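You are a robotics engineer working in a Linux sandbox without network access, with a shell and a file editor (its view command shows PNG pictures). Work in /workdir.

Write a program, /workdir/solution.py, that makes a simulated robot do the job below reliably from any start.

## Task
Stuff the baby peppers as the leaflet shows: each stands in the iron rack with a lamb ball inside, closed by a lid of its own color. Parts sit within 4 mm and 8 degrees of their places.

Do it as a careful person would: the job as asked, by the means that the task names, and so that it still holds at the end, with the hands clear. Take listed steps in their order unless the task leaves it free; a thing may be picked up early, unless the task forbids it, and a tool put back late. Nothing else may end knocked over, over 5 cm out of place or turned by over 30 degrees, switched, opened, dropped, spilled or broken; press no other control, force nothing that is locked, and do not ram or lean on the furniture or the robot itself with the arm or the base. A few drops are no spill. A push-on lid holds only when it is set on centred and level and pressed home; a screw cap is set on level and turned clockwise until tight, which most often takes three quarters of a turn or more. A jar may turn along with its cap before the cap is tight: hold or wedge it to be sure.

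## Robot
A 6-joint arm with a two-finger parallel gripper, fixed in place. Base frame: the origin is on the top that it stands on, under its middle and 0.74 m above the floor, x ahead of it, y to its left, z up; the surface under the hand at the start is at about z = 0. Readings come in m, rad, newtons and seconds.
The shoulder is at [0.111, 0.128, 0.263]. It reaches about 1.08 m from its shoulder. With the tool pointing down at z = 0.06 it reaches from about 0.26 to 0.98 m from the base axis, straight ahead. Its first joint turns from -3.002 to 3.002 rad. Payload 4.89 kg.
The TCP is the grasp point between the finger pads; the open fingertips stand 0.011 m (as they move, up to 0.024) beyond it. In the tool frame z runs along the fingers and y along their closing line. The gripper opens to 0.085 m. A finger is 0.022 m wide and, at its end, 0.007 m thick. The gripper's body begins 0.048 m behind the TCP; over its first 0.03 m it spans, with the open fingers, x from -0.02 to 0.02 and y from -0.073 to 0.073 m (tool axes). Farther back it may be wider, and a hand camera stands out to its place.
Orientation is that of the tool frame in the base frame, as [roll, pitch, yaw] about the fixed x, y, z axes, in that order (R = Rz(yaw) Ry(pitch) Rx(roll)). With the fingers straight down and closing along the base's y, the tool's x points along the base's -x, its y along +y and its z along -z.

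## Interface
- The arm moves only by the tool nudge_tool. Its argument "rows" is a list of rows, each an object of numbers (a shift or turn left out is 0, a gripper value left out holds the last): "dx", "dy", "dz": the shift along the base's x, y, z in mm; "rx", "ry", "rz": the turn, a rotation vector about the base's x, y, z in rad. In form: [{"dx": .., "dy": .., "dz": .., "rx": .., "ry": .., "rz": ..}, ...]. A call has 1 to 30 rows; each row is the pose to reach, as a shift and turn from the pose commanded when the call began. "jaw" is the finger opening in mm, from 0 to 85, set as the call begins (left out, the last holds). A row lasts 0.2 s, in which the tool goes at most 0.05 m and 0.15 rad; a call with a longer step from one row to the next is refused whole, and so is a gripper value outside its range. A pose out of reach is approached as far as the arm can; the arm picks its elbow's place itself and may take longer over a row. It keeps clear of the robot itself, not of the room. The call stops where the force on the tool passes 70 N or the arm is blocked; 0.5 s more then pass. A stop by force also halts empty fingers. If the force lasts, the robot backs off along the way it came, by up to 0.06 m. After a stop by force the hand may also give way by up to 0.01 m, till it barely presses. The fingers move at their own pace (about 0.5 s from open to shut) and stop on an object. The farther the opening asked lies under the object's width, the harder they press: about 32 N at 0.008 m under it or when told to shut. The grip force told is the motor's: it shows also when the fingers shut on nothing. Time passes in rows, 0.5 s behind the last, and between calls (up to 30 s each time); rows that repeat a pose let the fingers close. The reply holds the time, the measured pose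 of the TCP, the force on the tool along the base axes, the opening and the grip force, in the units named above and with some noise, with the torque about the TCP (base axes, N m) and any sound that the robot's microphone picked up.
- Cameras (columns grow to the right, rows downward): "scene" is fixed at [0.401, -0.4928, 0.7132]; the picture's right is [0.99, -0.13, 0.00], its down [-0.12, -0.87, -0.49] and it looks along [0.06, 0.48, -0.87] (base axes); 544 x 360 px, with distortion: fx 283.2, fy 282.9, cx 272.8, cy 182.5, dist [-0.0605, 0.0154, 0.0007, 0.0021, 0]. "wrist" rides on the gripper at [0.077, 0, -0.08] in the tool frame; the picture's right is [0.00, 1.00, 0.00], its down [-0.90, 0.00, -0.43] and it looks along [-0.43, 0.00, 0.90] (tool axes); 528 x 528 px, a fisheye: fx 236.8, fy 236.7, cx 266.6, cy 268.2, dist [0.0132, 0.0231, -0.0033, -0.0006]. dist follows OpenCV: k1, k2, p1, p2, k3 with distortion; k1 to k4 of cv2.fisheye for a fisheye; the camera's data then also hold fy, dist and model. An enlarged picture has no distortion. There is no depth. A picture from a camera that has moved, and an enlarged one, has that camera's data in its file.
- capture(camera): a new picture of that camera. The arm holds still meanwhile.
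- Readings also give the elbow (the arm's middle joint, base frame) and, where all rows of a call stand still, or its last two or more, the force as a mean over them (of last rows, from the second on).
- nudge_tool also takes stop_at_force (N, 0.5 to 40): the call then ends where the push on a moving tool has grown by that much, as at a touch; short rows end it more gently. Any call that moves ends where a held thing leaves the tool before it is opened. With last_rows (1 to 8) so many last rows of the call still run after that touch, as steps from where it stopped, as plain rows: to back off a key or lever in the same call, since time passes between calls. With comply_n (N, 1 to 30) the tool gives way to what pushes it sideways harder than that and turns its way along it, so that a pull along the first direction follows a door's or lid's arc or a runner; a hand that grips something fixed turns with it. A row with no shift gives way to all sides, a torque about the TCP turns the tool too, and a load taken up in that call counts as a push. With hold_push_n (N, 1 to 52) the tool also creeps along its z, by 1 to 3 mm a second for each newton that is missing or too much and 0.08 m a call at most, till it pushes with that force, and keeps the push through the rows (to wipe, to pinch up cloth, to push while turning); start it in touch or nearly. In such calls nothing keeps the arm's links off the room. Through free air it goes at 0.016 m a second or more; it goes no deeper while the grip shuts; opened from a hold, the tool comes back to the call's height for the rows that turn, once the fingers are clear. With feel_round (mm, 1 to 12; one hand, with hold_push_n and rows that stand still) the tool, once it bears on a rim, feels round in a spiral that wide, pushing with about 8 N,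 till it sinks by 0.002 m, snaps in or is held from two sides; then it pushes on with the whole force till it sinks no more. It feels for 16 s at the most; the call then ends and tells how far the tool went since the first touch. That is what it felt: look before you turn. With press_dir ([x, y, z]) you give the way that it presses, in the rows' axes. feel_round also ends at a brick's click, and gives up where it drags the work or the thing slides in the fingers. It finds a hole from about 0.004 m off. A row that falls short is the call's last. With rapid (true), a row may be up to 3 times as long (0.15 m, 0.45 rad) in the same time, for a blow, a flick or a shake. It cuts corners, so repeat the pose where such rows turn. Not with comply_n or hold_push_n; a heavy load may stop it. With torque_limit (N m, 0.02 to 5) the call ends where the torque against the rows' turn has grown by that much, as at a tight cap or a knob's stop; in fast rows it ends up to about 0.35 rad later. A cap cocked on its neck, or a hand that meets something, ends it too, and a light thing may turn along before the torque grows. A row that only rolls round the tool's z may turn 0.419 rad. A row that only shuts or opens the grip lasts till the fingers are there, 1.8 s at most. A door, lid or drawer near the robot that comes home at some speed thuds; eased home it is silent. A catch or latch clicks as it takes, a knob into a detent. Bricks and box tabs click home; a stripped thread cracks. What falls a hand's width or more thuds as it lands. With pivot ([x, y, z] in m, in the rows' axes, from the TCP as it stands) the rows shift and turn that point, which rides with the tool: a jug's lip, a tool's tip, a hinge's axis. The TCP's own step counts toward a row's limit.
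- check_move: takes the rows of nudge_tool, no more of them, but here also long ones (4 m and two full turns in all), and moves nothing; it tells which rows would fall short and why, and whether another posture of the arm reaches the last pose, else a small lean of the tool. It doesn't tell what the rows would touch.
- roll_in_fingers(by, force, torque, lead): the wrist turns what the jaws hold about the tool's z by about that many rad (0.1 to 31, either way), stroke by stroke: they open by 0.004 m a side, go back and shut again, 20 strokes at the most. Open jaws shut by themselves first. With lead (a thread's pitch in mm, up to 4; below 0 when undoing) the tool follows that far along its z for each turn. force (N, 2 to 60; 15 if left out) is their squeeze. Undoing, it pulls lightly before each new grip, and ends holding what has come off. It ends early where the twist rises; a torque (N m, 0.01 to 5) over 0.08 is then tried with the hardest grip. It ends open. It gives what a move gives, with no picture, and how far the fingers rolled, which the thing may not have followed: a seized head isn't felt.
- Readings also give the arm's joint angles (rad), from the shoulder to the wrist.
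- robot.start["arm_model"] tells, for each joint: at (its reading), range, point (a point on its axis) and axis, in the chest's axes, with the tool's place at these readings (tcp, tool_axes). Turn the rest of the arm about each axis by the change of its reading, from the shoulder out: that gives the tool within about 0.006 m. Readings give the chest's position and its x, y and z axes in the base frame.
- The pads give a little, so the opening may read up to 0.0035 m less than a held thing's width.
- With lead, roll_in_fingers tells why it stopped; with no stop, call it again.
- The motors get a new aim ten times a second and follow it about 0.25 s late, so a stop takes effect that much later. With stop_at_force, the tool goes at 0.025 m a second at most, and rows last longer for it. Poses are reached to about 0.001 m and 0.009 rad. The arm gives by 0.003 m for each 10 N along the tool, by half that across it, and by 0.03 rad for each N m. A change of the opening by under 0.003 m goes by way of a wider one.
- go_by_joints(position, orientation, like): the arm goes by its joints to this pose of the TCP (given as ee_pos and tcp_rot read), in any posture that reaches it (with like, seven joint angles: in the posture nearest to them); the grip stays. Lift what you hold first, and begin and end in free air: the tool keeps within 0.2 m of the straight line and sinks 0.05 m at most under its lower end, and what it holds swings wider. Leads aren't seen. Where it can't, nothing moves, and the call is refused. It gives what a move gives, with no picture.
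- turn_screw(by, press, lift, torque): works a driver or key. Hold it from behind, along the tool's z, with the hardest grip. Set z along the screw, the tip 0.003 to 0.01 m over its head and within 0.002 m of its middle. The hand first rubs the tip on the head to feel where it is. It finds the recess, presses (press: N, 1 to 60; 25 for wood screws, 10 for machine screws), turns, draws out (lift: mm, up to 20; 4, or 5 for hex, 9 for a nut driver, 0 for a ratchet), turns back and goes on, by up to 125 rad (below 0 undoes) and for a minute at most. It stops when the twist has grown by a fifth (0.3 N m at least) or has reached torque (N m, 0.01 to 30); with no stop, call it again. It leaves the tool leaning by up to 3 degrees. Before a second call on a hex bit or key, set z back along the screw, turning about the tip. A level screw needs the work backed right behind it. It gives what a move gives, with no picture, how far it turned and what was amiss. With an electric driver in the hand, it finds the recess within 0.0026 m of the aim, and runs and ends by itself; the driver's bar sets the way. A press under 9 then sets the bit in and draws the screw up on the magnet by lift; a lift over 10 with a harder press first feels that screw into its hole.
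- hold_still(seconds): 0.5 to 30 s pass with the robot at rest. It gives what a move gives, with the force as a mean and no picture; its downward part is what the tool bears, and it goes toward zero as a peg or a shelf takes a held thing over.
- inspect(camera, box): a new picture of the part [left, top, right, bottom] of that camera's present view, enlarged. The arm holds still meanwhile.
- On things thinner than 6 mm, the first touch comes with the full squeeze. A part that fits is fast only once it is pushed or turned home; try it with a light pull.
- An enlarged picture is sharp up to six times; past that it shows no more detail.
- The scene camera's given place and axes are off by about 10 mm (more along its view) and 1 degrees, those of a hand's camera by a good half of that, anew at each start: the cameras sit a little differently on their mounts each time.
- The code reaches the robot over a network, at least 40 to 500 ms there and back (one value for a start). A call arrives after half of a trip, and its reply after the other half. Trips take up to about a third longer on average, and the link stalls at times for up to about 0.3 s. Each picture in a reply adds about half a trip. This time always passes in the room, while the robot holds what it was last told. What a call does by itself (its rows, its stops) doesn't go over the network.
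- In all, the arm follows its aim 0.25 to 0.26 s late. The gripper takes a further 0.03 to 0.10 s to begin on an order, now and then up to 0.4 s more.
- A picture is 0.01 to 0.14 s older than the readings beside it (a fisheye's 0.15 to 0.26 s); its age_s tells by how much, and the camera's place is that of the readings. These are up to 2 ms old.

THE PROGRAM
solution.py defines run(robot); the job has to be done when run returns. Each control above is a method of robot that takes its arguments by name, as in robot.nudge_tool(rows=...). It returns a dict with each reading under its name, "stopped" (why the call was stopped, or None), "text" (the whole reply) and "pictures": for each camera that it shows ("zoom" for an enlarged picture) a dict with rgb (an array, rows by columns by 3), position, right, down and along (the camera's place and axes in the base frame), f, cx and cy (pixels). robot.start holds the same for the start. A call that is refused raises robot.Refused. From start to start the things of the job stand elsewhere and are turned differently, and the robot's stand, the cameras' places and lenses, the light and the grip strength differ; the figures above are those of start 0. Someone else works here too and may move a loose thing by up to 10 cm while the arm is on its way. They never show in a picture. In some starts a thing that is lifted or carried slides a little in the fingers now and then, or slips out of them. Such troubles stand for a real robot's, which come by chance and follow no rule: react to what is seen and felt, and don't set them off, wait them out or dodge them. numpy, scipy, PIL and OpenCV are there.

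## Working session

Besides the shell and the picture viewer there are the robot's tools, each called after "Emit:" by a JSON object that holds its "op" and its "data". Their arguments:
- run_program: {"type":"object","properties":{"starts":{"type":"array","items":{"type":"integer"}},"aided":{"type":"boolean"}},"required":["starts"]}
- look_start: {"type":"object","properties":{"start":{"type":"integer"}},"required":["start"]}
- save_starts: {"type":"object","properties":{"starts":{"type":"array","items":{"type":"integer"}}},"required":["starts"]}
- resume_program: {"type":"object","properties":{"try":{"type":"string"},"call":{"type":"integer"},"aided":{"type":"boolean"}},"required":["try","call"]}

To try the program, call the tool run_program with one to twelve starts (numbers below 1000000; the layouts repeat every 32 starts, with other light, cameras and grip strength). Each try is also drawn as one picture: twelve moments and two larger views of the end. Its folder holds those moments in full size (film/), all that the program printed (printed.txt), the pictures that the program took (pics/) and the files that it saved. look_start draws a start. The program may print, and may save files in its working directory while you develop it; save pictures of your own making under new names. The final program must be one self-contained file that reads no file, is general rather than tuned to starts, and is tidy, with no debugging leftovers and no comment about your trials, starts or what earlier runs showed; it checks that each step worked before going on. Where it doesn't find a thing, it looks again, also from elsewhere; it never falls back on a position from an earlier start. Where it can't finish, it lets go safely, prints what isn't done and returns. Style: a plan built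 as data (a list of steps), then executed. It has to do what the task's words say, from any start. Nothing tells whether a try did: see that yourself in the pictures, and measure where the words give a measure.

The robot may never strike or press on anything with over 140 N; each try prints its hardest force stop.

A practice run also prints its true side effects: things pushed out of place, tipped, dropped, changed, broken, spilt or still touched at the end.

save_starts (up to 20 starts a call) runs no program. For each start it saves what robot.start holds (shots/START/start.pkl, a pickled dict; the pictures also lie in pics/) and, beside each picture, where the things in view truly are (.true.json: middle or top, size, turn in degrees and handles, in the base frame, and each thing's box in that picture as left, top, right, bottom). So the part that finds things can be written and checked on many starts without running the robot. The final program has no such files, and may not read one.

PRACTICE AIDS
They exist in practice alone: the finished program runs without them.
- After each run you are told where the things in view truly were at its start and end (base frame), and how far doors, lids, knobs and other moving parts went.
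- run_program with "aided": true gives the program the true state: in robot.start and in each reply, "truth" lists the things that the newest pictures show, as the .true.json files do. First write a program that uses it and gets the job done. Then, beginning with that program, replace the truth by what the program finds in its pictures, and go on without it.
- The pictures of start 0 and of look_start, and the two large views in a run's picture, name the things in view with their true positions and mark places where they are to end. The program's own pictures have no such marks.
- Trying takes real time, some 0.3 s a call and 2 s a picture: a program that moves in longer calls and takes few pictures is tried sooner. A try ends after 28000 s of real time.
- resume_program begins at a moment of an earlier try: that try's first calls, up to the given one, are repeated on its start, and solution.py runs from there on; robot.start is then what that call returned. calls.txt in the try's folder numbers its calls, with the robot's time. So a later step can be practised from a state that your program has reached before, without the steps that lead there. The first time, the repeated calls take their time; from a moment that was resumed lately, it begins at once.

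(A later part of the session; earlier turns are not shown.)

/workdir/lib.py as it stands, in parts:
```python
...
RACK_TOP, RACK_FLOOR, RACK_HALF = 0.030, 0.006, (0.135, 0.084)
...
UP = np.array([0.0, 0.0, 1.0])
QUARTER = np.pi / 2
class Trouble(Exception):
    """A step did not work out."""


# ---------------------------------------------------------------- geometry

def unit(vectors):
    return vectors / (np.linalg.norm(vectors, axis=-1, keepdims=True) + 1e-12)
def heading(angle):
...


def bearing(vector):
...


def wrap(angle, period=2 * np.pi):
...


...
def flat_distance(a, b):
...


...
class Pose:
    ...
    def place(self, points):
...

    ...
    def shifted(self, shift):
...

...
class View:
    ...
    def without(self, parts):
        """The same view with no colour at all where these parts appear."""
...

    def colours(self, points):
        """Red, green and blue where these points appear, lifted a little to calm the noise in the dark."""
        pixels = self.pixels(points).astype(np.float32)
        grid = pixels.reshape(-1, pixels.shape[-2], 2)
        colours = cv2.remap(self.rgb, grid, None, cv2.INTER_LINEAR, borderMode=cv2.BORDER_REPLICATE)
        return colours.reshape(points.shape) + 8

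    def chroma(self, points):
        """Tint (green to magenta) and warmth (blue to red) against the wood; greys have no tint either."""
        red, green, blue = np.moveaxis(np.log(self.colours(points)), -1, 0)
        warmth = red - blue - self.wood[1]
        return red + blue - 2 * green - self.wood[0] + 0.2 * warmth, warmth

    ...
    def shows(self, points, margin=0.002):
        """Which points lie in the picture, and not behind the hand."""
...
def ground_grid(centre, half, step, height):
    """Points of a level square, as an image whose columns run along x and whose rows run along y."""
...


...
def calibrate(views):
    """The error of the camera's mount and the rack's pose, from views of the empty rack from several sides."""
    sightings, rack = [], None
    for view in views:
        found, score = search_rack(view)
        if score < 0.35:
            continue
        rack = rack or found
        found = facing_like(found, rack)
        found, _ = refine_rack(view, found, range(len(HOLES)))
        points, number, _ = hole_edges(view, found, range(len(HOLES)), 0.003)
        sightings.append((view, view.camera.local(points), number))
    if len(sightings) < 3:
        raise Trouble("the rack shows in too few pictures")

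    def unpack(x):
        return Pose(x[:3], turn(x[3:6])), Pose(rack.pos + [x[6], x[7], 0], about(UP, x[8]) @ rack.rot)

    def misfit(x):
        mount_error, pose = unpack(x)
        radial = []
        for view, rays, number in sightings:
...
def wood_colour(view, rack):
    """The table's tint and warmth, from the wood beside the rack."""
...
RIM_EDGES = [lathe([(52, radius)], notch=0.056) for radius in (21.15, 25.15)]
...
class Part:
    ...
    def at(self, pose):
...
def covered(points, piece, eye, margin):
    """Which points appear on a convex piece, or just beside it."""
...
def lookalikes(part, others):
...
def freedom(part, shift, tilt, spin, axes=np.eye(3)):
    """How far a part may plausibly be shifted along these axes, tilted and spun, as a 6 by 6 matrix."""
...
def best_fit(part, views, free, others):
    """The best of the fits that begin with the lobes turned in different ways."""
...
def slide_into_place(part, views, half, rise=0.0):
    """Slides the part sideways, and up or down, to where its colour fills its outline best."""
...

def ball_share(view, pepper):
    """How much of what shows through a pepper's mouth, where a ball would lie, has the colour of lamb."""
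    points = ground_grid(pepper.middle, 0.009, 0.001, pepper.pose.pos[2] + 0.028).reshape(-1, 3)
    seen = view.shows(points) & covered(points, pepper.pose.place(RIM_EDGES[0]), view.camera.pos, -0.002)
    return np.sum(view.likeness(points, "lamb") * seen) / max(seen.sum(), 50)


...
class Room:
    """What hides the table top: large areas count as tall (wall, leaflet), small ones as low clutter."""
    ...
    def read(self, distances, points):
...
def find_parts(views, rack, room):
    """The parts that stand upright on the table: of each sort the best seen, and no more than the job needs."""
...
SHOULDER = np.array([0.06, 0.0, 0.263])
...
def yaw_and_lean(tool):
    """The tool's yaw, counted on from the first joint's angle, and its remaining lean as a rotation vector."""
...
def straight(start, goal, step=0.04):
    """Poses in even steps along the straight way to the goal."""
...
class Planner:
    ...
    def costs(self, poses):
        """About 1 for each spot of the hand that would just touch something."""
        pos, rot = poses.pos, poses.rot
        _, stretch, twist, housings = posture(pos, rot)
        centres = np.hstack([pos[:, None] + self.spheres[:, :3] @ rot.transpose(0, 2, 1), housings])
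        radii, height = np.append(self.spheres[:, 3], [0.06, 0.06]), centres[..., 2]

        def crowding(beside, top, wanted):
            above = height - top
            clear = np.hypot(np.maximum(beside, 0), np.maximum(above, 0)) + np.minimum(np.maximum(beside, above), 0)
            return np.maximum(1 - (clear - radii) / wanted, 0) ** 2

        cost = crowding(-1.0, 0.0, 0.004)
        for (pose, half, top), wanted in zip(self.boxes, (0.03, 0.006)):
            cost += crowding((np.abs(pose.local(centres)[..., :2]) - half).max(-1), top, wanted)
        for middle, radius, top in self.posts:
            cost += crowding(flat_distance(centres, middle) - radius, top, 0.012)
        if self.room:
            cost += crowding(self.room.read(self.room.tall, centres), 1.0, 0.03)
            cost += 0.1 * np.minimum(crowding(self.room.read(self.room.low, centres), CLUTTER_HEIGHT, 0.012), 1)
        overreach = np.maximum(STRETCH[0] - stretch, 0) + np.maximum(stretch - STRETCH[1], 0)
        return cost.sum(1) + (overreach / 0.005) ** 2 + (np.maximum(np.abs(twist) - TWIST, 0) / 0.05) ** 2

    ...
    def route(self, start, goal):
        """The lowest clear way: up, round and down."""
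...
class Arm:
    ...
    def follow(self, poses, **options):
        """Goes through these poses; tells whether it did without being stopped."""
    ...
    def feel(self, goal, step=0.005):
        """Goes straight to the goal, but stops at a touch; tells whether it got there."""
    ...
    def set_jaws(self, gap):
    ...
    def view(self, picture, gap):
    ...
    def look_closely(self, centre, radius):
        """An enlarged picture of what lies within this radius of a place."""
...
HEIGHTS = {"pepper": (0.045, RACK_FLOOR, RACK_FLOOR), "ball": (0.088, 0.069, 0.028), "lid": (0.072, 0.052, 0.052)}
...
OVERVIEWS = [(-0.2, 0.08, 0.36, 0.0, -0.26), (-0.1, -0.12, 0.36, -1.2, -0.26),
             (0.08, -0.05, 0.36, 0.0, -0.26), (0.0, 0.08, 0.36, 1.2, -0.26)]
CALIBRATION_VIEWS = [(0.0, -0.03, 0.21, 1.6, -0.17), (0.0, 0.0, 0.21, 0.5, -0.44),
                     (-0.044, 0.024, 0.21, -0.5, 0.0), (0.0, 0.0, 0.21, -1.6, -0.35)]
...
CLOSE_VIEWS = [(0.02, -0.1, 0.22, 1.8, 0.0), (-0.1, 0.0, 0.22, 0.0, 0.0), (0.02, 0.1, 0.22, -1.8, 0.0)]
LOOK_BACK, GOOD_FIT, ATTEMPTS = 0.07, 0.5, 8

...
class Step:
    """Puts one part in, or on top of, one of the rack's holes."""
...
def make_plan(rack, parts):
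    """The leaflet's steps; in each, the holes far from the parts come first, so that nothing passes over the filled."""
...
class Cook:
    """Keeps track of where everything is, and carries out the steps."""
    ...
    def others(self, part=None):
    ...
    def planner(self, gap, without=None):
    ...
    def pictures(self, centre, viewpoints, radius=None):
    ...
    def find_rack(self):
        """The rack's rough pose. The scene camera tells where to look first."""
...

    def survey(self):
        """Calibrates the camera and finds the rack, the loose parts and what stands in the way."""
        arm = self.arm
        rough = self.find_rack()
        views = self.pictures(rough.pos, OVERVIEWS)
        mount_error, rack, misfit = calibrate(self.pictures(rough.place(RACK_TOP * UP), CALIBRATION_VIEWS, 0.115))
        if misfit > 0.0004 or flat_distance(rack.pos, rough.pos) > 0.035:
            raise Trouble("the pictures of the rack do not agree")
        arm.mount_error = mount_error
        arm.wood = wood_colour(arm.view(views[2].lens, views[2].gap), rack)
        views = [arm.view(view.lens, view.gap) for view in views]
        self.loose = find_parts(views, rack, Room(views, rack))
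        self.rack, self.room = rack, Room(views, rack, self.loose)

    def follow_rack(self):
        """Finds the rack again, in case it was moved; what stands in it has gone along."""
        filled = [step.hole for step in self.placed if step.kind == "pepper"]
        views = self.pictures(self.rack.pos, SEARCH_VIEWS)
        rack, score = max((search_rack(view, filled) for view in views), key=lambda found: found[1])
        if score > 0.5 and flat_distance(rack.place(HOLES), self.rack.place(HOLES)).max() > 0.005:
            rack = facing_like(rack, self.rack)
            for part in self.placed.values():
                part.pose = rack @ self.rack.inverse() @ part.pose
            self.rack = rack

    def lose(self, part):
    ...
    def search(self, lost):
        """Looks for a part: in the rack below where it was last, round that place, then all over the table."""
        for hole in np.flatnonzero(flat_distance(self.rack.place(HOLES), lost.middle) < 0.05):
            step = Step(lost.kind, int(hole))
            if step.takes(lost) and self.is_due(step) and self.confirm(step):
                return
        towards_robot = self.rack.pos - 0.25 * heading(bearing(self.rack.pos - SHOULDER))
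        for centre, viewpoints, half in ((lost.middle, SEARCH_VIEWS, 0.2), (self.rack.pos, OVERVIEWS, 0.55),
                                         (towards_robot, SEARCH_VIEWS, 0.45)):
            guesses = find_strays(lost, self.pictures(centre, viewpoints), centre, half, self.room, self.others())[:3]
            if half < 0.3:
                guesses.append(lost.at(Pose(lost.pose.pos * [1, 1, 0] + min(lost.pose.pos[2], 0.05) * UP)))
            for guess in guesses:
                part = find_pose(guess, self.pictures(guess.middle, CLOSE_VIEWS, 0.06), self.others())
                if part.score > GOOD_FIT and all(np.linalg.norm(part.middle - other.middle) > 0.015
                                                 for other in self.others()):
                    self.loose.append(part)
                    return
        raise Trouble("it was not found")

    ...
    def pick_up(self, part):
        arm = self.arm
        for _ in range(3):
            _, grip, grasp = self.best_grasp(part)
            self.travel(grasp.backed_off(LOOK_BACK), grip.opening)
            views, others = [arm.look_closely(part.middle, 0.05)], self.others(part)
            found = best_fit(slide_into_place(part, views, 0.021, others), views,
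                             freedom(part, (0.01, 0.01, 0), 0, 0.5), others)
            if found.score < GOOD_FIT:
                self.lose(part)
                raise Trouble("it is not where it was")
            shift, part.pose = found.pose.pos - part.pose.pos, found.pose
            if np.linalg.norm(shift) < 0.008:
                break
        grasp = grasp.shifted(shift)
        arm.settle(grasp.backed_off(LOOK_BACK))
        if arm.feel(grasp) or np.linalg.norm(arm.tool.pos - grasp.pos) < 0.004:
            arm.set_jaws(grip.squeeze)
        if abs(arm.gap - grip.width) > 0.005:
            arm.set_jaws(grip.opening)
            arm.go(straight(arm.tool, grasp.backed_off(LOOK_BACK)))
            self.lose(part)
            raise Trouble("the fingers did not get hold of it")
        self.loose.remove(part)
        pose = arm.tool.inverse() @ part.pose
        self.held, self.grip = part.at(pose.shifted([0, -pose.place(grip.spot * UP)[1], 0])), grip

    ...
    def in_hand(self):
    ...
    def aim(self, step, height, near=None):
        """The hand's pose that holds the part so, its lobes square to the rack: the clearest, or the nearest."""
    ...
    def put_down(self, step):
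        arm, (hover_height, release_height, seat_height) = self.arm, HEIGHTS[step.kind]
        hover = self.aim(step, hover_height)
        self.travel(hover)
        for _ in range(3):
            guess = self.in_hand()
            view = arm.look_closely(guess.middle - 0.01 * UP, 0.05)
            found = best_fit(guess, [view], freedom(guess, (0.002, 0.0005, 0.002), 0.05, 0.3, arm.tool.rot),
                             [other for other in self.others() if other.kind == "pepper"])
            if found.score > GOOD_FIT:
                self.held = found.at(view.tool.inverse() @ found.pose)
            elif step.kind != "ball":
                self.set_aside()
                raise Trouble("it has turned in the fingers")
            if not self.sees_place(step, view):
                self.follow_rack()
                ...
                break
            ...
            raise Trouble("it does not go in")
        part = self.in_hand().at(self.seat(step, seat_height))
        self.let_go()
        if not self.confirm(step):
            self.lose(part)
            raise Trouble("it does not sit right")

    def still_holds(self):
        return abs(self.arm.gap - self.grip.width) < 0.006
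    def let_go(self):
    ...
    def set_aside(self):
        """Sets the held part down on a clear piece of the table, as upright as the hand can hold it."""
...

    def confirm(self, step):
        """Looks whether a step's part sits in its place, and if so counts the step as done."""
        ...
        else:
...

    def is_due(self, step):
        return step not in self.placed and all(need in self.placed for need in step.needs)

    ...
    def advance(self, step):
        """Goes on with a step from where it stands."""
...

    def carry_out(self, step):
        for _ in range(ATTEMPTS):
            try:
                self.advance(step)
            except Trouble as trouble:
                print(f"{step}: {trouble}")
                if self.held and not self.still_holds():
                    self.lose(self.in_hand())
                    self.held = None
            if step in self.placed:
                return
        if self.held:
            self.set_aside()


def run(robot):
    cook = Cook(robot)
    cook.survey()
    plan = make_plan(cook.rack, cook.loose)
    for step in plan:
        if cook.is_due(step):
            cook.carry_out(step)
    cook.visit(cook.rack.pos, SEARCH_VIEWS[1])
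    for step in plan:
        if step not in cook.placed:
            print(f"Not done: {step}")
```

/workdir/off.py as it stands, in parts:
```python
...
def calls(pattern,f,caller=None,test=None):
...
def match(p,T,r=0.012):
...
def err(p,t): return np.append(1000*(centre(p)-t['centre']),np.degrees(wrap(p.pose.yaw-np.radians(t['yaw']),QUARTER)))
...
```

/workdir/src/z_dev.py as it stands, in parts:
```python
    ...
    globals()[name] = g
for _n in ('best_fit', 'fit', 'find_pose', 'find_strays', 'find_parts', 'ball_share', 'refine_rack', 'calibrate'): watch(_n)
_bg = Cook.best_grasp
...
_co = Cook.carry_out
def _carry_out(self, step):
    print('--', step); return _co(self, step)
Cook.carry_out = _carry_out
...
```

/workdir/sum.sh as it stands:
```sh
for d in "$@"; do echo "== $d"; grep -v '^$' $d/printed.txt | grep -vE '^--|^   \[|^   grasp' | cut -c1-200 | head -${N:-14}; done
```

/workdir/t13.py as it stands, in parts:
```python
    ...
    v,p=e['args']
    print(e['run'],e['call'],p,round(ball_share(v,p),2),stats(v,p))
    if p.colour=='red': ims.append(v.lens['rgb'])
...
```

View /workdir/v/a.png

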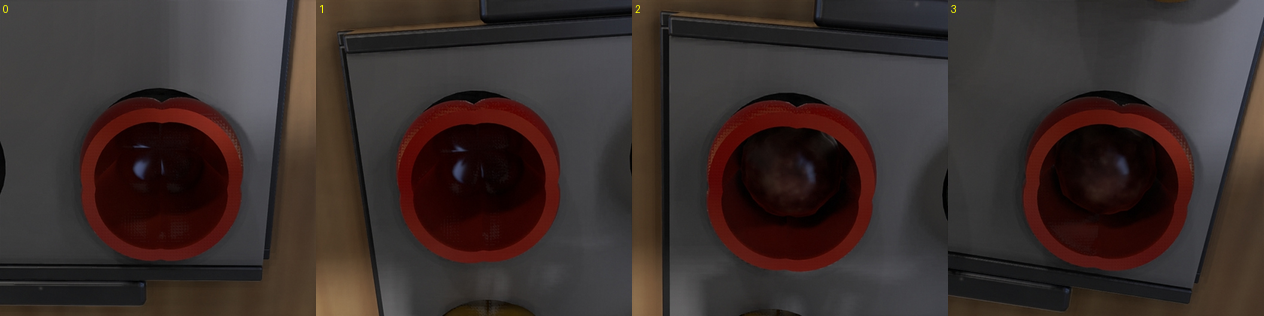

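```bash
cd /workdir; cp -r src src_old1; python3 - <<'E'
import re
def sub(path, old, new, count=1):
    s=open(path).read(); assert s.count(old)>=1,(path,old); open(path,'w').write(s.replace(old,new,count))
sub('src/b_view.py','''    def colours(self, points):
        """Red, green and blue where these points appear, lifted a little to calm the noise in the dark."""''','''    def colours(self, points, lift=8):
        """Red, green and blue where these points appear, lifted a little to calm the noise in the dark."""''')
sub('src/b_view.py','return colours.reshape(points.shape) + 8','return colours.reshape(points.shape) + lift')
sub('src/b_view.py','def chroma(self, points):','def chroma(self, points, lift=8):')
sub('src/b_view.py','np.log(self.colours(points)), -1, 0)','np.log(self.colours(points, lift)), -1, 0)')
s=open('src/d_parts.py').read()
s=s[:s.index('def ball_share')]+'''def tint_inside(view, pepper):
    """The tint of what shows through a pepper's mouth, where a ball would lie."""
    points = ground_grid(pepper.middle, 0.009, 0.001, pepper.pose.pos[2] + 0.028).reshape(-1, 3)
    seen = view.shows(points) & covered(points, pepper.pose.place(RIM_EDGES[0]), view.camera.pos, -0.002)
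    return np.median(view.chroma(points, lift=1)[0][seen]) if seen.sum() > 50 else np.nan
'''
open('src/d_parts.py','w').write(s)
sub('src/f_motion.py','centres), 1.0, 0.03)','centres), 1.0, 0.02)')
g='src/g_job.py'
sub(g,'''            views, others = [arm.look_closely(part.middle, 0.05)], self.others(part)
            found = best_fit(slide_into_place(part, views, 0.021, others), views,
                             freedom(part, (0.01, 0.01, 0), 0, 0.5), others)
''','''            found = find_again(part, arm.look_closely(part.middle, 0.05), self.others(part))
''')
open('src/e_room.py','a').write('''

def find_again(part, view, others):
    """The pose of a part that rests as it did, though perhaps a little to the side."""
    slid = slide_into_place(part, [view.without(lookalikes(part, others))], 0.021)
    free = freedom(part, (0.01, 0.01, 0), 0, 0.5)
    return max((best_fit(guess, [view], free, others) for guess in (part, slid)), key=by_score)
''')
sub(g,'''            found = best_fit(guess, [view], freedom(guess, (0.002, 0.0005, 0.002), 0.05, 0.3, arm.tool.rot),
                             [other for other in self.others() if other.kind == "pepper"])
''','''            free = freedom(guess, (0.002, 0.0005, 0.002), 0.05, 0.3 if step.kind == "pepper" else 0.05, arm.tool.rot)
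            found = (best_fit if step.kind == "pepper" else fit)(
                guess, [view], free, [other for other in self.others() if other.kind == "pepper"])
''')
sub(g,'''        part = self.in_hand().at(self.seat(step, seat_height))
        self.let_go()
        if not self.confirm(step):
            self.lose(part)
            raise Trouble("it does not sit right")
''','''        part = self.in_hand().at(self.seat(step, seat_height))
        self.let_go()
        if not self.look_at_seat(step):
            self.lose(part)
        if step not in self.placed:
            raise Trouble("it does not sit right")
''')
sub(g,'self.is_due(step) and self.confirm(step)','self.is_due(step) and self.look_at_seat(step)')
s=open(g).read()
a=s.index('    def confirm(self, step):'); b=s.index('    def is_due')
s=s[:a]+'''    def look_at_seat(self, step):
        """Whether a step's part is in its place. If it sits right the step is done; if not, it counts as loose."""
        seat = self.seat(step, HEIGHTS[step.kind][2])
        part = Part(step.kind, step.colour, seat)
        yaw = wrap(yaw_and_lean(self.arm.tool)[0] - bearing(seat.pos - SHOULDER))
        views = self.pictures(part.middle, [(*-0.06 * heading(yaw)[:2], 0.23, yaw, 0.0)], 0.05)
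        self.placed.pop(step, None)
        if step.kind == "ball":
            there = sits = LAMB_TINT[0] < tint_inside(views[0], self.placed[Step("pepper", step.hole)]) < LAMB_TINT[1]
        else:
            part = best_fit(part, views, freedom(part, (0.004, 0.004, 0.002), 0.05, 0.3), self.others())
            there = part.score > GOOD_FIT
            sits = (np.linalg.norm(part.pose.pos - seat.pos) < 0.003 and part.pose.tilt < np.radians(5)
                    and abs(wrap(part.pose.yaw - seat.yaw, QUARTER)) < np.radians(7))
        if there and sits:
            self.placed[step] = part
        elif there:
            self.loose.append(part)
        return there

    def review(self):
        """Looks once more at the topmost part in each hole."""
        needed = {need for step in self.placed for need in step.needs}
        for step, part in list(self.placed.items()):
            if step not in needed and not self.look_at_seat(step):
                self.lose(part)

'''+s[b:]
s=s[:s.index('    def carry_out')]+'''    def carry_out(self, step):
        """Tries a step until it is done, or there is no more hope for it."""
        attempts = ATTEMPTS
        while attempts > 0 and self.is_due(step):
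            attempts -= 1
            try:
                self.advance(step)
            except (Trouble, self.arm.robot.Refused) as trouble:
                print(f"{step}: {trouble}")
                attempts -= 2 * isinstance(trouble, NotFound)
                if self.held and not self.still_holds():
                    self.lose(self.in_hand())
                    self.held = None
        if self.held:
            self.set_aside()

    def withdraw(self):
        """Sets down whatever is still in the hand, and takes the hand clear."""
        arm = self.arm
        if self.held:
            arm.feel(arm.tool.shifted(-arm.tool.pos[2] * UP))
            self.let_go()
        arm.follow(straight(arm.tool, arm.tool.shifted(max(0.2 - arm.tool.pos[2], 0) * UP)))


def run(robot):
    cook, plan = Cook(robot), []
    try:
        cook.survey()
        plan = make_plan(cook.rack, cook.loose)
        for _ in range(ROUNDS):
            for step in plan:
                cook.carry_out(step)
            cook.review()
            if all(step in cook.placed for step in plan):
                break
    except (Trouble, robot.Refused) as trouble:
        print(f"Cannot go on: {trouble}")
    cook.withdraw()
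    undone = [str(step) for step in plan if step not in cook.placed] if plan else ["the whole job"]
    print("Not done: " + ", ".join(undone) if undone else "All six peppers are stuffed and closed.")
'''
s=s.replace('LOOK_BACK, GOOD_FIT, ATTEMPTS = 0.07, 0.5, 8','LOOK_BACK, GOOD_FIT, LAMB_TINT = 0.07, 0.5, (0.1, 1.1)\nATTEMPTS, ROUNDS = 8, 2')
s=s.replace('raise Trouble("it was not found")','raise NotFound(f"the {lost} was not found")')
a=s.index('    def survey(self):'); b=s.index('    def follow_rack')
s=s[:a]+'''    def measure_rack(self):
        """Finds the rack and calibrates the camera on it. Gives the pictures of the whole table that it took."""
        for _ in range(3):
            rough = self.find_rack()
            views = self.pictures(rough.pos, OVERVIEWS)
            mount_error, rack, misfit = calibrate(self.pictures(rough.place(RACK_TOP * UP), CALIBRATION_VIEWS, 0.115))
            if misfit < 0.0004 and flat_distance(rack.pos, rough.pos) < 0.035:
                self.arm.mount_error, self.rack = mount_error, rack
                return views
        raise Trouble("the pictures of the rack do not agree")

    def survey(self):
        """Finds the rack, the loose parts and what stands in the way."""
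        arm, views = self.arm, self.measure_rack()
        arm.wood = wood_colour(arm.view(views[2].lens, views[2].gap), self.rack)
        views = [arm.view(view.lens, view.gap) for view in views]
        self.loose = find_parts(views, self.rack, Room(views, self.rack))
        self.room = Room(views, self.rack, self.loose)

'''+s[b:]
open(g,'w').write(s)
sub('src/c_rack.py','''        raise Trouble("the rack shows in too few pictures")''','''        return None, None, np.inf''')
sub('src/c_rack.py','''"""The error of the camera's mount and the rack's pose, from views of the empty rack from several sides."""''','''"""The error of the camera's mount, the rack's pose and the misfit, from several views of the empty rack."""''')
sub('src/a_head.py','''    """A step did not work out."""
''','''    """A step did not work out."""


class NotFound(Trouble):
    """A part was looked for all over the table, in vain."""
''')
z='src/z_dev.py'
sub(z,"'find_parts', 'ball_share',","'find_parts', 'tint_inside', 'find_again',")
sub(z,"    print('--', step); return _co(self, step)","    if self.is_due(step): print('--', step)\n    return _co(self, step)")
E
cat > hook_drop.py <<'E'
import random
_pd = Cook.put_down
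DROPPED = set()
def _put_down(self, step):
    if step not in DROPPED and step.kind in DROP_KINDS:
        DROPPED.add(step)
        rnd = random.Random(int(self.arm.tool.pos[0] * 1e5))
        arm = self.arm
        way = self.planner(arm.gap).route(arm.tool, self.aim(step, HEIGHTS[step.kind][0]))
        k = rnd.randrange(1, len(way) - 1)
        arm.follow(way[:k])
        arm.follow(way[k:k + 3], jaw=1000 * (self.grip.width + 0.006))
        arm.set_jaws(self.grip.width - 0.01 if step.kind != 'lid' else 0)
        print(f'DROP {step} row {k}/{len(way)} at', np.round(self.in_hand().middle, 3))
        raise Trouble('dropped by hook')
    return _pd(self, step)
Cook.put_down = _put_down
_se = Cook.search
def _search(self, lost):
    n = len(self.loose)
    try: _se(self, lost)
    finally:
        T = [t for t in G['spy'].truth or [] if lost.colour in t['name'] and ('lid' in t['name']) == (lost.kind == 'lid')]
        print('TRUE', [(np.round(t['centre'], 3).tolist(), t.get('tilt')) for t in sorted(T, key=lambda t: np.linalg.norm(t['centre'] - lost.middle))[:2]])
Cook.search = _search
E
cat > build.sh <<'E'
cd /workdir; cat src/[a-y]_*.py > lib.py
if [ "$1" = dev ]; then cat lib.py src/z_dev.py > solution.py; fi
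if [ "$1" = drop ]; then (cat lib.py src/z_dev.py; echo "DROP_KINDS = '$2'"; cat hook_drop.py) > solution.py; fi
if [ "$1" = final ]; then cp lib.py solution.py; fi
python3 -c "import lib, solution"
E
sh build.sh dev; sed -i 's/round(ball_share(e\[.args.\]\[1\]\[0\],p),2)/round(tint_inside(e["args"][1][0],p),2)/; s/round(ball_share(v,p),2)/round(tint_inside(v,p),2)/; s/ and p.colour==.red.: print/: print/' t13.py; python3 t13.py | cut -c1-50
```

```text
014_start52 35 red pepper 1.62 n361 tint 0.98 warm
014_start52 50 green pepper -0.75 n361 tint -0.35 
014_start52 68 yellow pepper -0.48 n361 tint -0.16
014_start52 84 yellow pepper -0.72 n361 tint -0.35
014_start52 101 green pepper -1.15 n361 tint -0.57
014_start52 119 red pepper 1.86 n361 tint 1.00 war
014_start52 136 green pepper 0.5 n360 tint 0.38 wa
014_start52 152 red pepper 0.64 n361 tint 0.49 war
014_start52 167 yellow pepper 0.46 n361 tint 0.38 
014_start52 184 red pepper 0.74 n361 tint 0.52 war
014_start52 202 green pepper 0.48 n361 tint 0.38 w
014_start52 220 yellow pepper 0.48 n361 tint 0.39 
```

Emit:
{"op": "run_program", "data": {"starts": [44,45,46,47,49,51], "aided": true}}

```text
start 44: the program ran to its end; ended at 677 s after 318 calls; force stops 0; side effects: none; picture: runs/015_start44/film.png
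truly, at the start (base frame, m): iron pepper rack middle [0.258, 0.598, 0.016], turned 45.0 degrees; red baby pepper middle [0.144, 0.43, 0.026], turned -151.0 degrees; lamb ball middle [0.119, 0.662, 0.02], turned -134.0 degrees; red pepper lid middle [0.292, 0.916, 0.02], turned -132.0 degrees; yellow baby pepper middle [-0.001, 0.49, 0.026], turned -101.0 degrees; lamb ball middle [0.164, 0.708, 0.02], turned -84.0 degrees; yellow pepper lid middle [0.413, 0.485, 0.02], turned 51.0 degrees; green baby pepper middle [0.234, 0.34, 0.026], turned 24.0 degrees; lamb ball middle [0.208, 0.754, 0.02], turned -34.0 degrees; green pepper lid middle [0.447, 0.798, 0.02], turned -36.0 degrees; green baby pepper middle [0.033, 0.59, 0.026], turned 23.0 degrees; lamb ball middle [0.077, 0.714, 0.02], turned 108.0 degrees; green pepper lid middle [0.459, 0.659, 0.02], turned -4.0 degrees; yellow baby pepper middle [0.373, 0.406, 0.026], turned -52.0 degrees; lamb ball middle [0.126, 0.745, 0.02], turned 66.0 degrees; yellow pepper lid middle [0.337, 0.804, 0.02], turned 58.0 degrees
truly, at the end (base frame, m): iron pepper rack middle [0.258, 0.598, 0.016], turned 45.0 degrees; red baby pepper middle [0.286, 0.679, 0.032], turned -139.0 degrees; red pepper lid middle [0.287, 0.679, 0.072], turned -139.0 degrees; yellow baby pepper middle [0.231, 0.624, 0.032], turned -135.0 degrees; yellow pepper lid middle [0.287, 0.57, 0.072], turned 52.0 degrees; green baby pepper middle [0.341, 0.625, 0.032], turned 45.0 degrees; green pepper lid middle [0.341, 0.624, 0.072], turned -45.0 degrees; green baby pepper middle [0.176, 0.57, 0.032], turned 44.0 degrees; green pepper lid middle [0.177, 0.57, 0.072], turned 46.0 degrees; yellow baby pepper middle [0.287, 0.568, 0.032], turned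 45.0 degrees; yellow pepper lid middle [0.231, 0.624, 0.072], turned 46.0 degrees; red baby pepper middle [0.231, 0.514, 0.032], turned 135.0 degrees; red pepper lid middle [0.231, 0.514, 0.072], turned 133.0 degrees; meatball dish middle [0.145, 0.724, 0.005], turned 46.0 degrees; leaflet middle [-0.012, 0.851, 0.133], turned 48.0 degrees

start 45: the program ran to its end; ended at 565 s after 349 calls; force stops 0; side effects: none; picture: runs/015_start45/film.png
truly, at the start (base frame, m): iron pepper rack middle [0.329, 0.668, 0.016], turned 45.0 degrees; red baby pepper middle [0.172, 0.568, 0.026], turned -147.0 degrees; lamb ball middle [0.171, 0.711, 0.02], turned -135.0 degrees; red pepper lid middle [0.444, 0.95, 0.02], turned -146.0 degrees; yellow baby pepper middle [-0.015, 0.61, 0.026], turned -63.0 degrees; lamb ball middle [0.216, 0.756, 0.02], turned -85.0 degrees; yellow pepper lid middle [0.612, 0.645, 0.02], turned -49.0 degrees; green baby pepper middle [0.291, 0.413, 0.026], turned 135.0 degrees; lamb ball middle [0.3, 0.834, 0.016], turned -39.0 degrees; green pepper lid middle [0.499, 0.876, 0.02], turned 147.0 degrees; green baby pepper middle [0.086, 0.647, 0.026], turned -116.0 degrees; lamb ball middle [0.134, 0.748, 0.02], turned 15.0 degrees; green pepper lid middle [0.511, 0.77, 0.02], turned -111.0 degrees; yellow baby pepper middle [0.365, 0.512, 0.026], turned -141.0 degrees; lamb ball middle [0.212, 0.84, 0.02], turned -38.0 degrees; yellow pepper lid middle [0.352, 0.878, 0.02], turned 54.0 degrees
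truly, at the end (base frame, m): iron pepper rack middle [0.329, 0.668, 0.016], turned 45.0 degrees; red baby pepper middle [0.355, 0.75, 0.032], turned -134.0 degrees; red pepper lid middle [0.354, 0.749, 0.072], turned -135.0 degrees; yellow baby pepper middle [0.3, 0.696, 0.032], turned -134.0 degrees; yellow pepper lid middle [0.357, 0.639, 0.072], turned 46.0 degrees; green baby pepper middle [0.412, 0.697, 0.032], turned 134.0 degrees; green pepper lid middle [0.412, 0.697, 0.072], turned 137.0 degrees; green baby pepper middle [0.247, 0.64, 0.032], turned -135.0 degrees; green pepper lid middle [0.247, 0.64, 0.072], turned -135.0 degrees; yellow baby pepper middle [0.357, 0.641, 0.032], turned -135.0 degrees; yellow pepper lid middle [0.3, 0.697, 0.072], turned 47.0 degrees; red baby pepper middle [0.3, 0.584, 0.032], turned 44.0 degrees; red pepper lid middle [0.3, 0.583, 0.072], turned -132.0 degrees; meatball dish middle [0.197, 0.775, 0.005], turned 45.0 degrees; leaflet middle [0.075, 0.911, 0.133], turned 44.0 degrees

start 46: the program ran to its end; ended at 627 s after 334 calls; force stops 0; side effects: none; picture: runs/015_start46/film.png
truly, at the start (base frame, m): iron pepper rack middle [0.329, 0.668, 0.016], turned 45.0 degrees; red baby pepper middle [0.191, 0.543, 0.026], turned 162.0 degrees; lamb ball middle [0.182, 0.725, 0.02], turned -135.0 degrees; red pepper lid middle [0.422, 0.949, 0.02], turned -117.0 degrees; yellow baby pepper middle [0.011, 0.661, 0.026], turned -129.0 degrees; lamb ball middle [0.227, 0.77, 0.02], turned -85.0 degrees; yellow pepper lid middle [0.575, 0.677, 0.02], turned -85.0 degrees; green baby pepper middle [0.209, 0.367, 0.026], turned 96.0 degrees; lamb ball middle [0.272, 0.815, 0.02],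 turned -35.0 degrees; green pepper lid middle [0.514, 0.899, 0.02], turned -5.0 degrees; green baby pepper middle [0.059, 0.583, 0.026], turned 82.0 degrees; lamb ball middle [0.081, 0.704, 0.016], turned 117.0 degrees; green pepper lid middle [0.446, 0.829, 0.02], turned 18.0 degrees; yellow baby pepper middle [0.326, 0.417, 0.026], turned 91.0 degrees; lamb ball middle [0.19, 0.807, 0.02], turned 65.0 degrees; yellow pepper lid middle [0.345, 0.871, 0.02], turned -166.0 degrees
truly, at the end (base frame, m): iron pepper rack middle [0.329, 0.668, 0.016], turned 45.0 degrees; red baby pepper middle [0.355, 0.752, 0.032], turned 135.0 degrees; red pepper lid middle [0.355, 0.751, 0.072], turned -136.0 degrees; yellow baby pepper middle [0.356, 0.641, 0.032], turned -136.0 degrees; yellow pepper lid middle [0.357, 0.642, 0.072], turned -45.0 degrees; green baby pepper middle [0.245, 0.641, 0.032], turned 135.0 degrees; green pepper lid middle [0.411, 0.696, 0.072], turned -46.0 degrees; green baby pepper middle [0.411, 0.696, 0.032], turned 135.0 degrees; green pepper lid middle [0.245, 0.641, 0.072], turned 45.0 degrees; yellow baby pepper middle [0.302, 0.696, 0.032], turned 135.0 degrees; yellow pepper lid middle [0.302, 0.696, 0.072], turned -135.0 degrees; red baby pepper middle [0.301, 0.586, 0.032], turned 46.0 degrees; red pepper lid middle [0.301, 0.586, 0.072], turned -49.0 degrees; meatball dish middle [0.208, 0.786, 0.005], turned 45.0 degrees; leaflet middle [0.064, 0.921, 0.133], turned 46.0 degrees

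start 47: the program ran to its end; ended at 873 s after 476 calls; force stops 0; side effects: none; picture: runs/015_start47/film.png
truly, at the start (base frame, m): iron pepper rack middle [0.562, -0.223, 0.016], turned -45.0 degrees; red baby pepper middle [0.455, -0.055, 0.026], turned 130.0 degrees; lamb ball middle [0.633, -0.103, 0.02], turned 139.0 degrees; red pepper lid middle [0.854, -0.324, 0.02], turned 132.0 degrees; yellow baby pepper middle [0.598, 0.109, 0.026], turned -105.0 degrees; lamb ball middle [0.682, -0.145, 0.02], turned -171.0 degrees; yellow pepper lid middle [0.464, -0.415, 0.02], turned 144.0 degrees; green baby pepper middle [0.218, -0.047, 0.026], turned -57.0 degrees; lamb ball middle [0.73, -0.187, 0.02], turned -121.0 degrees; green pepper lid middle [0.779, -0.39, 0.02], turned 144.0 degrees; green baby pepper middle [0.509, 0.0, 0.026], turned -114.0 degrees; lamb ball middle [0.574, 0.033, 0.016], turned -24.0 degrees; green pepper lid middle [0.689, -0.365, 0.02], turned -77.0 degrees; yellow baby pepper middle [0.394, -0.3, 0.026], turned -115.0 degrees; lamb ball middle [0.692, -0.067, 0.02], turned 103.0 degrees; yellow pepper lid middle [0.796, -0.256, 0.02], turned -4.0 degrees
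truly, at the end (base frame, m): iron pepper rack middle [0.562, -0.223, 0.016], turned -45.0 degrees; red baby pepper middle [0.644, -0.251, 0.032], turned 135.0 degrees; red pepper lid middle [0.644, -0.25, 0.072], turned 139.0 degrees; yellow baby pepper middle [0.589, -0.195, 0.032], turned -136.0 degrees; yellow pepper lid middle [0.535, -0.251, 0.072], turned -138.0 degrees; green baby pepper middle [0.534, -0.142, 0.032], turned -45.0 degrees; green pepper lid middle [0.532, -0.141, 0.072], turned 135.0 degrees; green baby pepper middle [0.589, -0.306, 0.032], turned -134.0 degrees; green pepper lid middle [0.59, -0.306, 0.072], turned -44.0 degrees; yellow baby pepper middle [0.535, -0.251, 0.032], turned -136.0 degrees; yellow pepper lid middle [0.589, -0.195, 0.072], turned -46.0 degrees; red baby pepper middle [0.48, -0.196, 0.032], turned -44.0 degrees; red pepper lid middle [0.478, -0.197, 0.072], turned 134.0 degrees; meatball dish middle [0.699, -0.131, 0.005], turned -40.0 degrees; leaflet middle [0.866, -0.02, 0.133], turned -49.0 degrees; air knob middle [0.258, 0.039, 0.01], turned -45.0 degrees

start 49: the program ran to its end; ended at 631 s after 313 calls; force stops 0; side effects: none; picture: runs/015_start49/film.png
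truly, at the start (base frame, m): iron pepper rack middle [0.597, 0.222, 0.016], turned 8.0 degrees; red baby pepper middle [0.4, 0.262, 0.026], turned -157.0 degrees; lamb ball middle [0.547, 0.372, 0.02], turned -179.0 degrees; red pepper lid middle [0.882, 0.378, 0.02], turned 90.0 degrees; yellow baby pepper middle [0.308, 0.363, 0.026], turned 13.0 degrees; lamb ball middle [0.611, 0.373, 0.02], turned -129.0 degrees; yellow pepper lid middle [0.811, 0.143, 0.02], turned -103.0 degrees; green baby pepper middle [0.259, 0.099, 0.026], turned 168.0 degrees; lamb ball middle [0.675, 0.375, 0.02], turned -79.0 degrees; green pepper lid middle [0.883, 0.249, 0.02], turned -82.0 degrees; green baby pepper middle [0.394, 0.36, 0.026], turned -97.0 degrees; lamb ball middle [0.546, 0.424, 0.02], turned -29.0 degrees; green pepper lid middle [0.794, 0.308, 0.02], turned -2.0 degrees; yellow baby pepper middle [0.369, 0.173, 0.026], turned 176.0 degrees; lamb ball middle [0.61, 0.425, 0.02], turned 21.0 degrees; yellow pepper lid middle [0.78, 0.398, 0.02], turned 79.0 degrees
truly, at the end (base frame, m): iron pepper rack middle [0.597, 0.222, 0.016], turned 8.0 degrees; red baby pepper middle [0.669, 0.271, 0.032], turned -172.0 degrees; red pepper lid middle [0.67, 0.27, 0.072], turned 99.0 degrees; yellow baby pepper middle [0.592, 0.26, 0.032], turned 7.0 degrees; yellow pepper lid middle [0.603, 0.184, 0.072], turned -84.0 degrees; green baby pepper middle [0.515, 0.25, 0.032], turned -172.0 degrees; green pepper lid middle [0.679, 0.194, 0.072], turned -83.0 degrees; green baby pepper middle [0.68, 0.194, 0.032], turned -173.0 degrees; green pepper lid middle [0.514, 0.25, 0.072], turned 10.0 degrees; yellow baby pepper middle [0.602, 0.183, 0.032], turned -172.0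 degrees; yellow pepper lid middle [0.593, 0.26, 0.072], turned 99.0 degrees; red baby pepper middle [0.525, 0.173, 0.032], turned 99.0 degrees; red pepper lid middle [0.525, 0.174, 0.072], turned 98.0 degrees; meatball dish middle [0.61, 0.399, 0.005], turned 1.0 degrees; leaflet middle [0.624, 0.604, 0.133], turned -4.0 degrees

start 51: the program ran to its end; ended at 761 s after 381 calls; force stops 0; side effects: none; picture: runs/015_start51/film.png
truly, at the start (base frame, m): iron pepper rack middle [0.552, -0.234, 0.016], turned -52.0 degrees; red baby pepper middle [0.372, -0.093, 0.026], turned 128.0 degrees; lamb ball middle [0.619, -0.076, 0.02], turned 135.0 degrees; red pepper lid middle [0.857, -0.326, 0.02], turned 5.0 degrees; yellow baby pepper middle [0.579, 0.074, 0.026], turned 138.0 degrees; lamb ball middle [0.664, -0.121, 0.02], turned -175.0 degrees; yellow pepper lid middle [0.656, -0.414, 0.02], turned -83.0 degrees; green baby pepper middle [0.268, -0.09, 0.026], turned 134.0 degrees; lamb ball middle [0.79, -0.175, 0.016], turned -112.0 degrees; green pepper lid middle [0.799, -0.402, 0.02], turned -173.0 degrees; green baby pepper middle [0.471, 0.034, 0.026], turned -130.0 degrees; lamb ball middle [0.655, -0.039, 0.02], turned -75.0 degrees; green pepper lid middle [0.723, -0.348, 0.02], turned -87.0 degrees; yellow baby pepper middle [0.322, -0.231, 0.026], turned -20.0 degrees; lamb ball middle [0.701, -0.084, 0.02], turned -25.0 degrees; yellow pepper lid middle [0.834, -0.229, 0.02], turned 52.0 degrees
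truly, at the end (base frame, m): iron pepper rack middle [0.552, -0.234, 0.016], turned -52.0 degrees; red baby pepper middle [0.63, -0.271, 0.032], turned 127.0 degrees; red pepper lid middle [0.629, -0.271, 0.072], turned 39.0 degrees; yellow baby pepper middle [0.582, -0.211, 0.032], turned 128.0 degrees; yellow pepper lid middle [0.523, -0.259, 0.072], turned -51.0 degrees; green baby pepper middle [0.536, -0.15, 0.032], turned 127.0 degrees; green pepper lid middle [0.569, -0.319, 0.072], turned 129.0 degrees; green baby pepper middle [0.569, -0.32, 0.032], turned 128.0 degrees; green pepper lid middle [0.536, -0.15, 0.072], turned -50.0 degrees; yellow baby pepper middle [0.522, -0.258, 0.032], turned -53.0 degrees; yellow pepper lid middle [0.582, -0.211, 0.072], turned 38.0 degrees; red baby pepper middle [0.473, -0.197, 0.032], turned -48.0 degrees; red pepper lid middle [0.473, -0.196, 0.072], turned 39.0 degrees; meatball dish middle [0.682, -0.103, 0.005], turned -45.0 degrees; air knob middle [0.258, 0.039, 0.01], turned -45.0 degrees; wooden handle bar middle [0.279, 0.103, 0.006], turned -45.0 degrees
```

```bash
cd /workdir; N=30 sh sum.sh runs/015*; grep -h tint_inside runs/015*/printed.txt | awk '{printf "%s ", $NF}'
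```

```text
== runs/015_start44
All six peppers are stuffed and closed.
calls 318 t 677.1 real 439 cpu 16 fmax 3.6
== runs/015_start45
yellow lid at hole 5: it does not sit right
All six peppers are stuffed and closed.
calls 349 t 565.4 real 413 cpu 17 fmax 2.4
== runs/015_start46
green pepper at hole 1: the fingers did not get hold of it
All six peppers are stuffed and closed.
calls 334 t 626.8 real 437 cpu 19 fmax 2.8
== runs/015_start47
red pepper at hole 4: the fingers did not get hold of it
green pepper at hole 6: its place is not where it was
green pepper at hole 6: its place is not where it was
green pepper at hole 6: its place is not where it was
green pepper at hole 6: its place is not where it was
green pepper at hole 6: its place is not where it was
green pepper at hole 6: its place is not where it was
green pepper at hole 6: its place is not where it was
green pepper at hole 6: its place is not where it was
lamb ball at hole 1: its place is not where it was
yellow lid at hole 2: it does not sit right
green pepper at hole 6: it does not sit right
All six peppers are stuffed and closed.
calls 476 t 872.9 real 663 cpu 34 fmax 2.1
== runs/015_start49
All six peppers are stuffed and closed.
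calls 313 t 631.2 real 429 cpu 16 fmax 2.9
== runs/015_start51
yellow pepper at hole 5: the fingers did not get hold of it
yellow pepper at hole 5: it is not where it was
All six peppers are stuffed and closed.
calls 381 t 761.1 real 480 cpu 23 fmax 3.4
0.65 0.45 0.51 0.46 0.60 0.46 0.57 0.44 0.49 0.47 0.63 0.47 0.41 0.63 0.42 0.59 0.42 0.46 0.50 0.68 0.55 0.64 0.56 0.43 0.65 0.36 0.42 0.35 0.65 0.43 0.47 0.67 0.48 0.66 0.42 0.44 
```

```bash
cd /workdir; cat > t14.py <<'E'
from off import *
import sys
R={}
for f in ('best_fit','fit','find_again'):
  for e in calls(sys.argv[1],f):
    p=e['result']; t=match(p,e['truth'])
    if t: R.setdefault((e['caller'],p.kind),[]).append((np.r_[err(p,t)*[1,1,1,p.kind!='ball'],np.degrees(p.pose.tilt),100*p.score],e['run'],e['call']))
for k,w in R.items():
    v=np.array([x[0] for x in w]); print(k,len(v),'mean',v.mean(0),'max',np.abs(v).max(0),'low scores',np.sort(v[:,-1])[:4].round())
    for x in w:
        if abs(x[0][3])>4.5 or np.hypot(*x[0][:2])>(2.5 if k[1]=='ball' else 1.8): print('    ',*x)
E
python3 t14.py 'runs/015*'
```

```text
('put_down', 'pepper') 39 mean [ 0.1  0.1 -0.3  0.2  0.6 86.9] max [ 1.   1.1  1.1  5.7  1.3 92.3] low scores [79. 80. 81. 81.]
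     [ 0.1 -0.4 -0.  -5.7  0.9 86.5] 015_start47 407
('look_at_seat', 'pepper') 31 mean [ 0.1 -0.1 -0.3  0.   0.5 92.4] max [ 1.2  0.9  0.9  3.   1.1 96.4] low scores [87. 87. 88. 88.]
('look_at_seat', 'lid') 71 mean [-0.1 -0.2 -0.4 -0.2  0.4 80.7] max [ 1.1  1.4  1.4 11.4  0.8 88.5] low scores [73. 73. 74. 75.]
     [ 0.2 -0.5 -1.  -6.5  0.3 79.7] 015_start45 288
     [  0.3  -0.2  -0.2 -11.4   0.5  74. ] 015_start47 342
('put_down', 'ball') 31 mean [ 0.3 -0.1 -1.9  0.   0.2 79. ] max [ 3.   2.1  5.3  0.   0.4 90.8] low scores [62. 71. 75. 75.]
     [ 3.  -1.7 -5.3 -0.   0.1 62.4] 015_start47 440
('sees_place', 'pepper') 63 mean [ 0.2 -0.1 -0.3 -0.   0.6 75.5] max [ 4.1  2.5  0.9  3.   1.1 88.6] low scores [36. 64. 66. 66.]
     [ 0.9  2.  -0.9  0.4  1.  69.5] 015_start44 262
     [ 4.1  2.5 -0.   1.1  0.2 35.7] 015_start47 216
     [ 1.4 -1.1 -0.7  0.3  1.1 78.5] 015_start47 288
('put_down', 'lid') 32 mean [ 0.2 -0.2 -0.  -0.1  0.4 87.3] max [ 1.2  1.2  1.   6.7  1.1 95.3] low scores [72. 76. 78. 79.]
     [-0.1 -0.2  0.2 -6.7  0.6 81.6] 015_start44 262
     [-0.4 -0.5 -0.2  6.2  0.3 87.3] 015_start45 281
     [ 1.   0.2  0.5  5.6  0.1 76.3] 015_start47 333
('pick_up', 'pepper') 36 mean [-0.  -0.2 -0.   1.1  0.1 85. ] max [ 1.   1.1  0.3 38.9  0.6 93.9] low scores [48. 70. 73. 75.]
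     [-0.6 -0.6  0.  38.9  0.  47.6] 015_start51 72
('pick_up', 'ball') 30 mean [ 0.1  0.5 -1.5  0.   0.  88.3] max [ 1.7  2.6  2.   0.   0.  93.6] low scores [80. 84. 85. 86.]
     [-0.   2.6 -2.  -0.   0.  86.6] 015_start45 188
('pick_up', 'lid') 32 mean [ 0.  -0.3 -0.  -0.3  0.  86.5] max [ 1.2  1.4  1.   6.4  0.5 92.6] low scores [75. 77. 79. 80.]
     [ 0.3  0.1  0.  -6.4  0.  79. ] 015_start44 257
```

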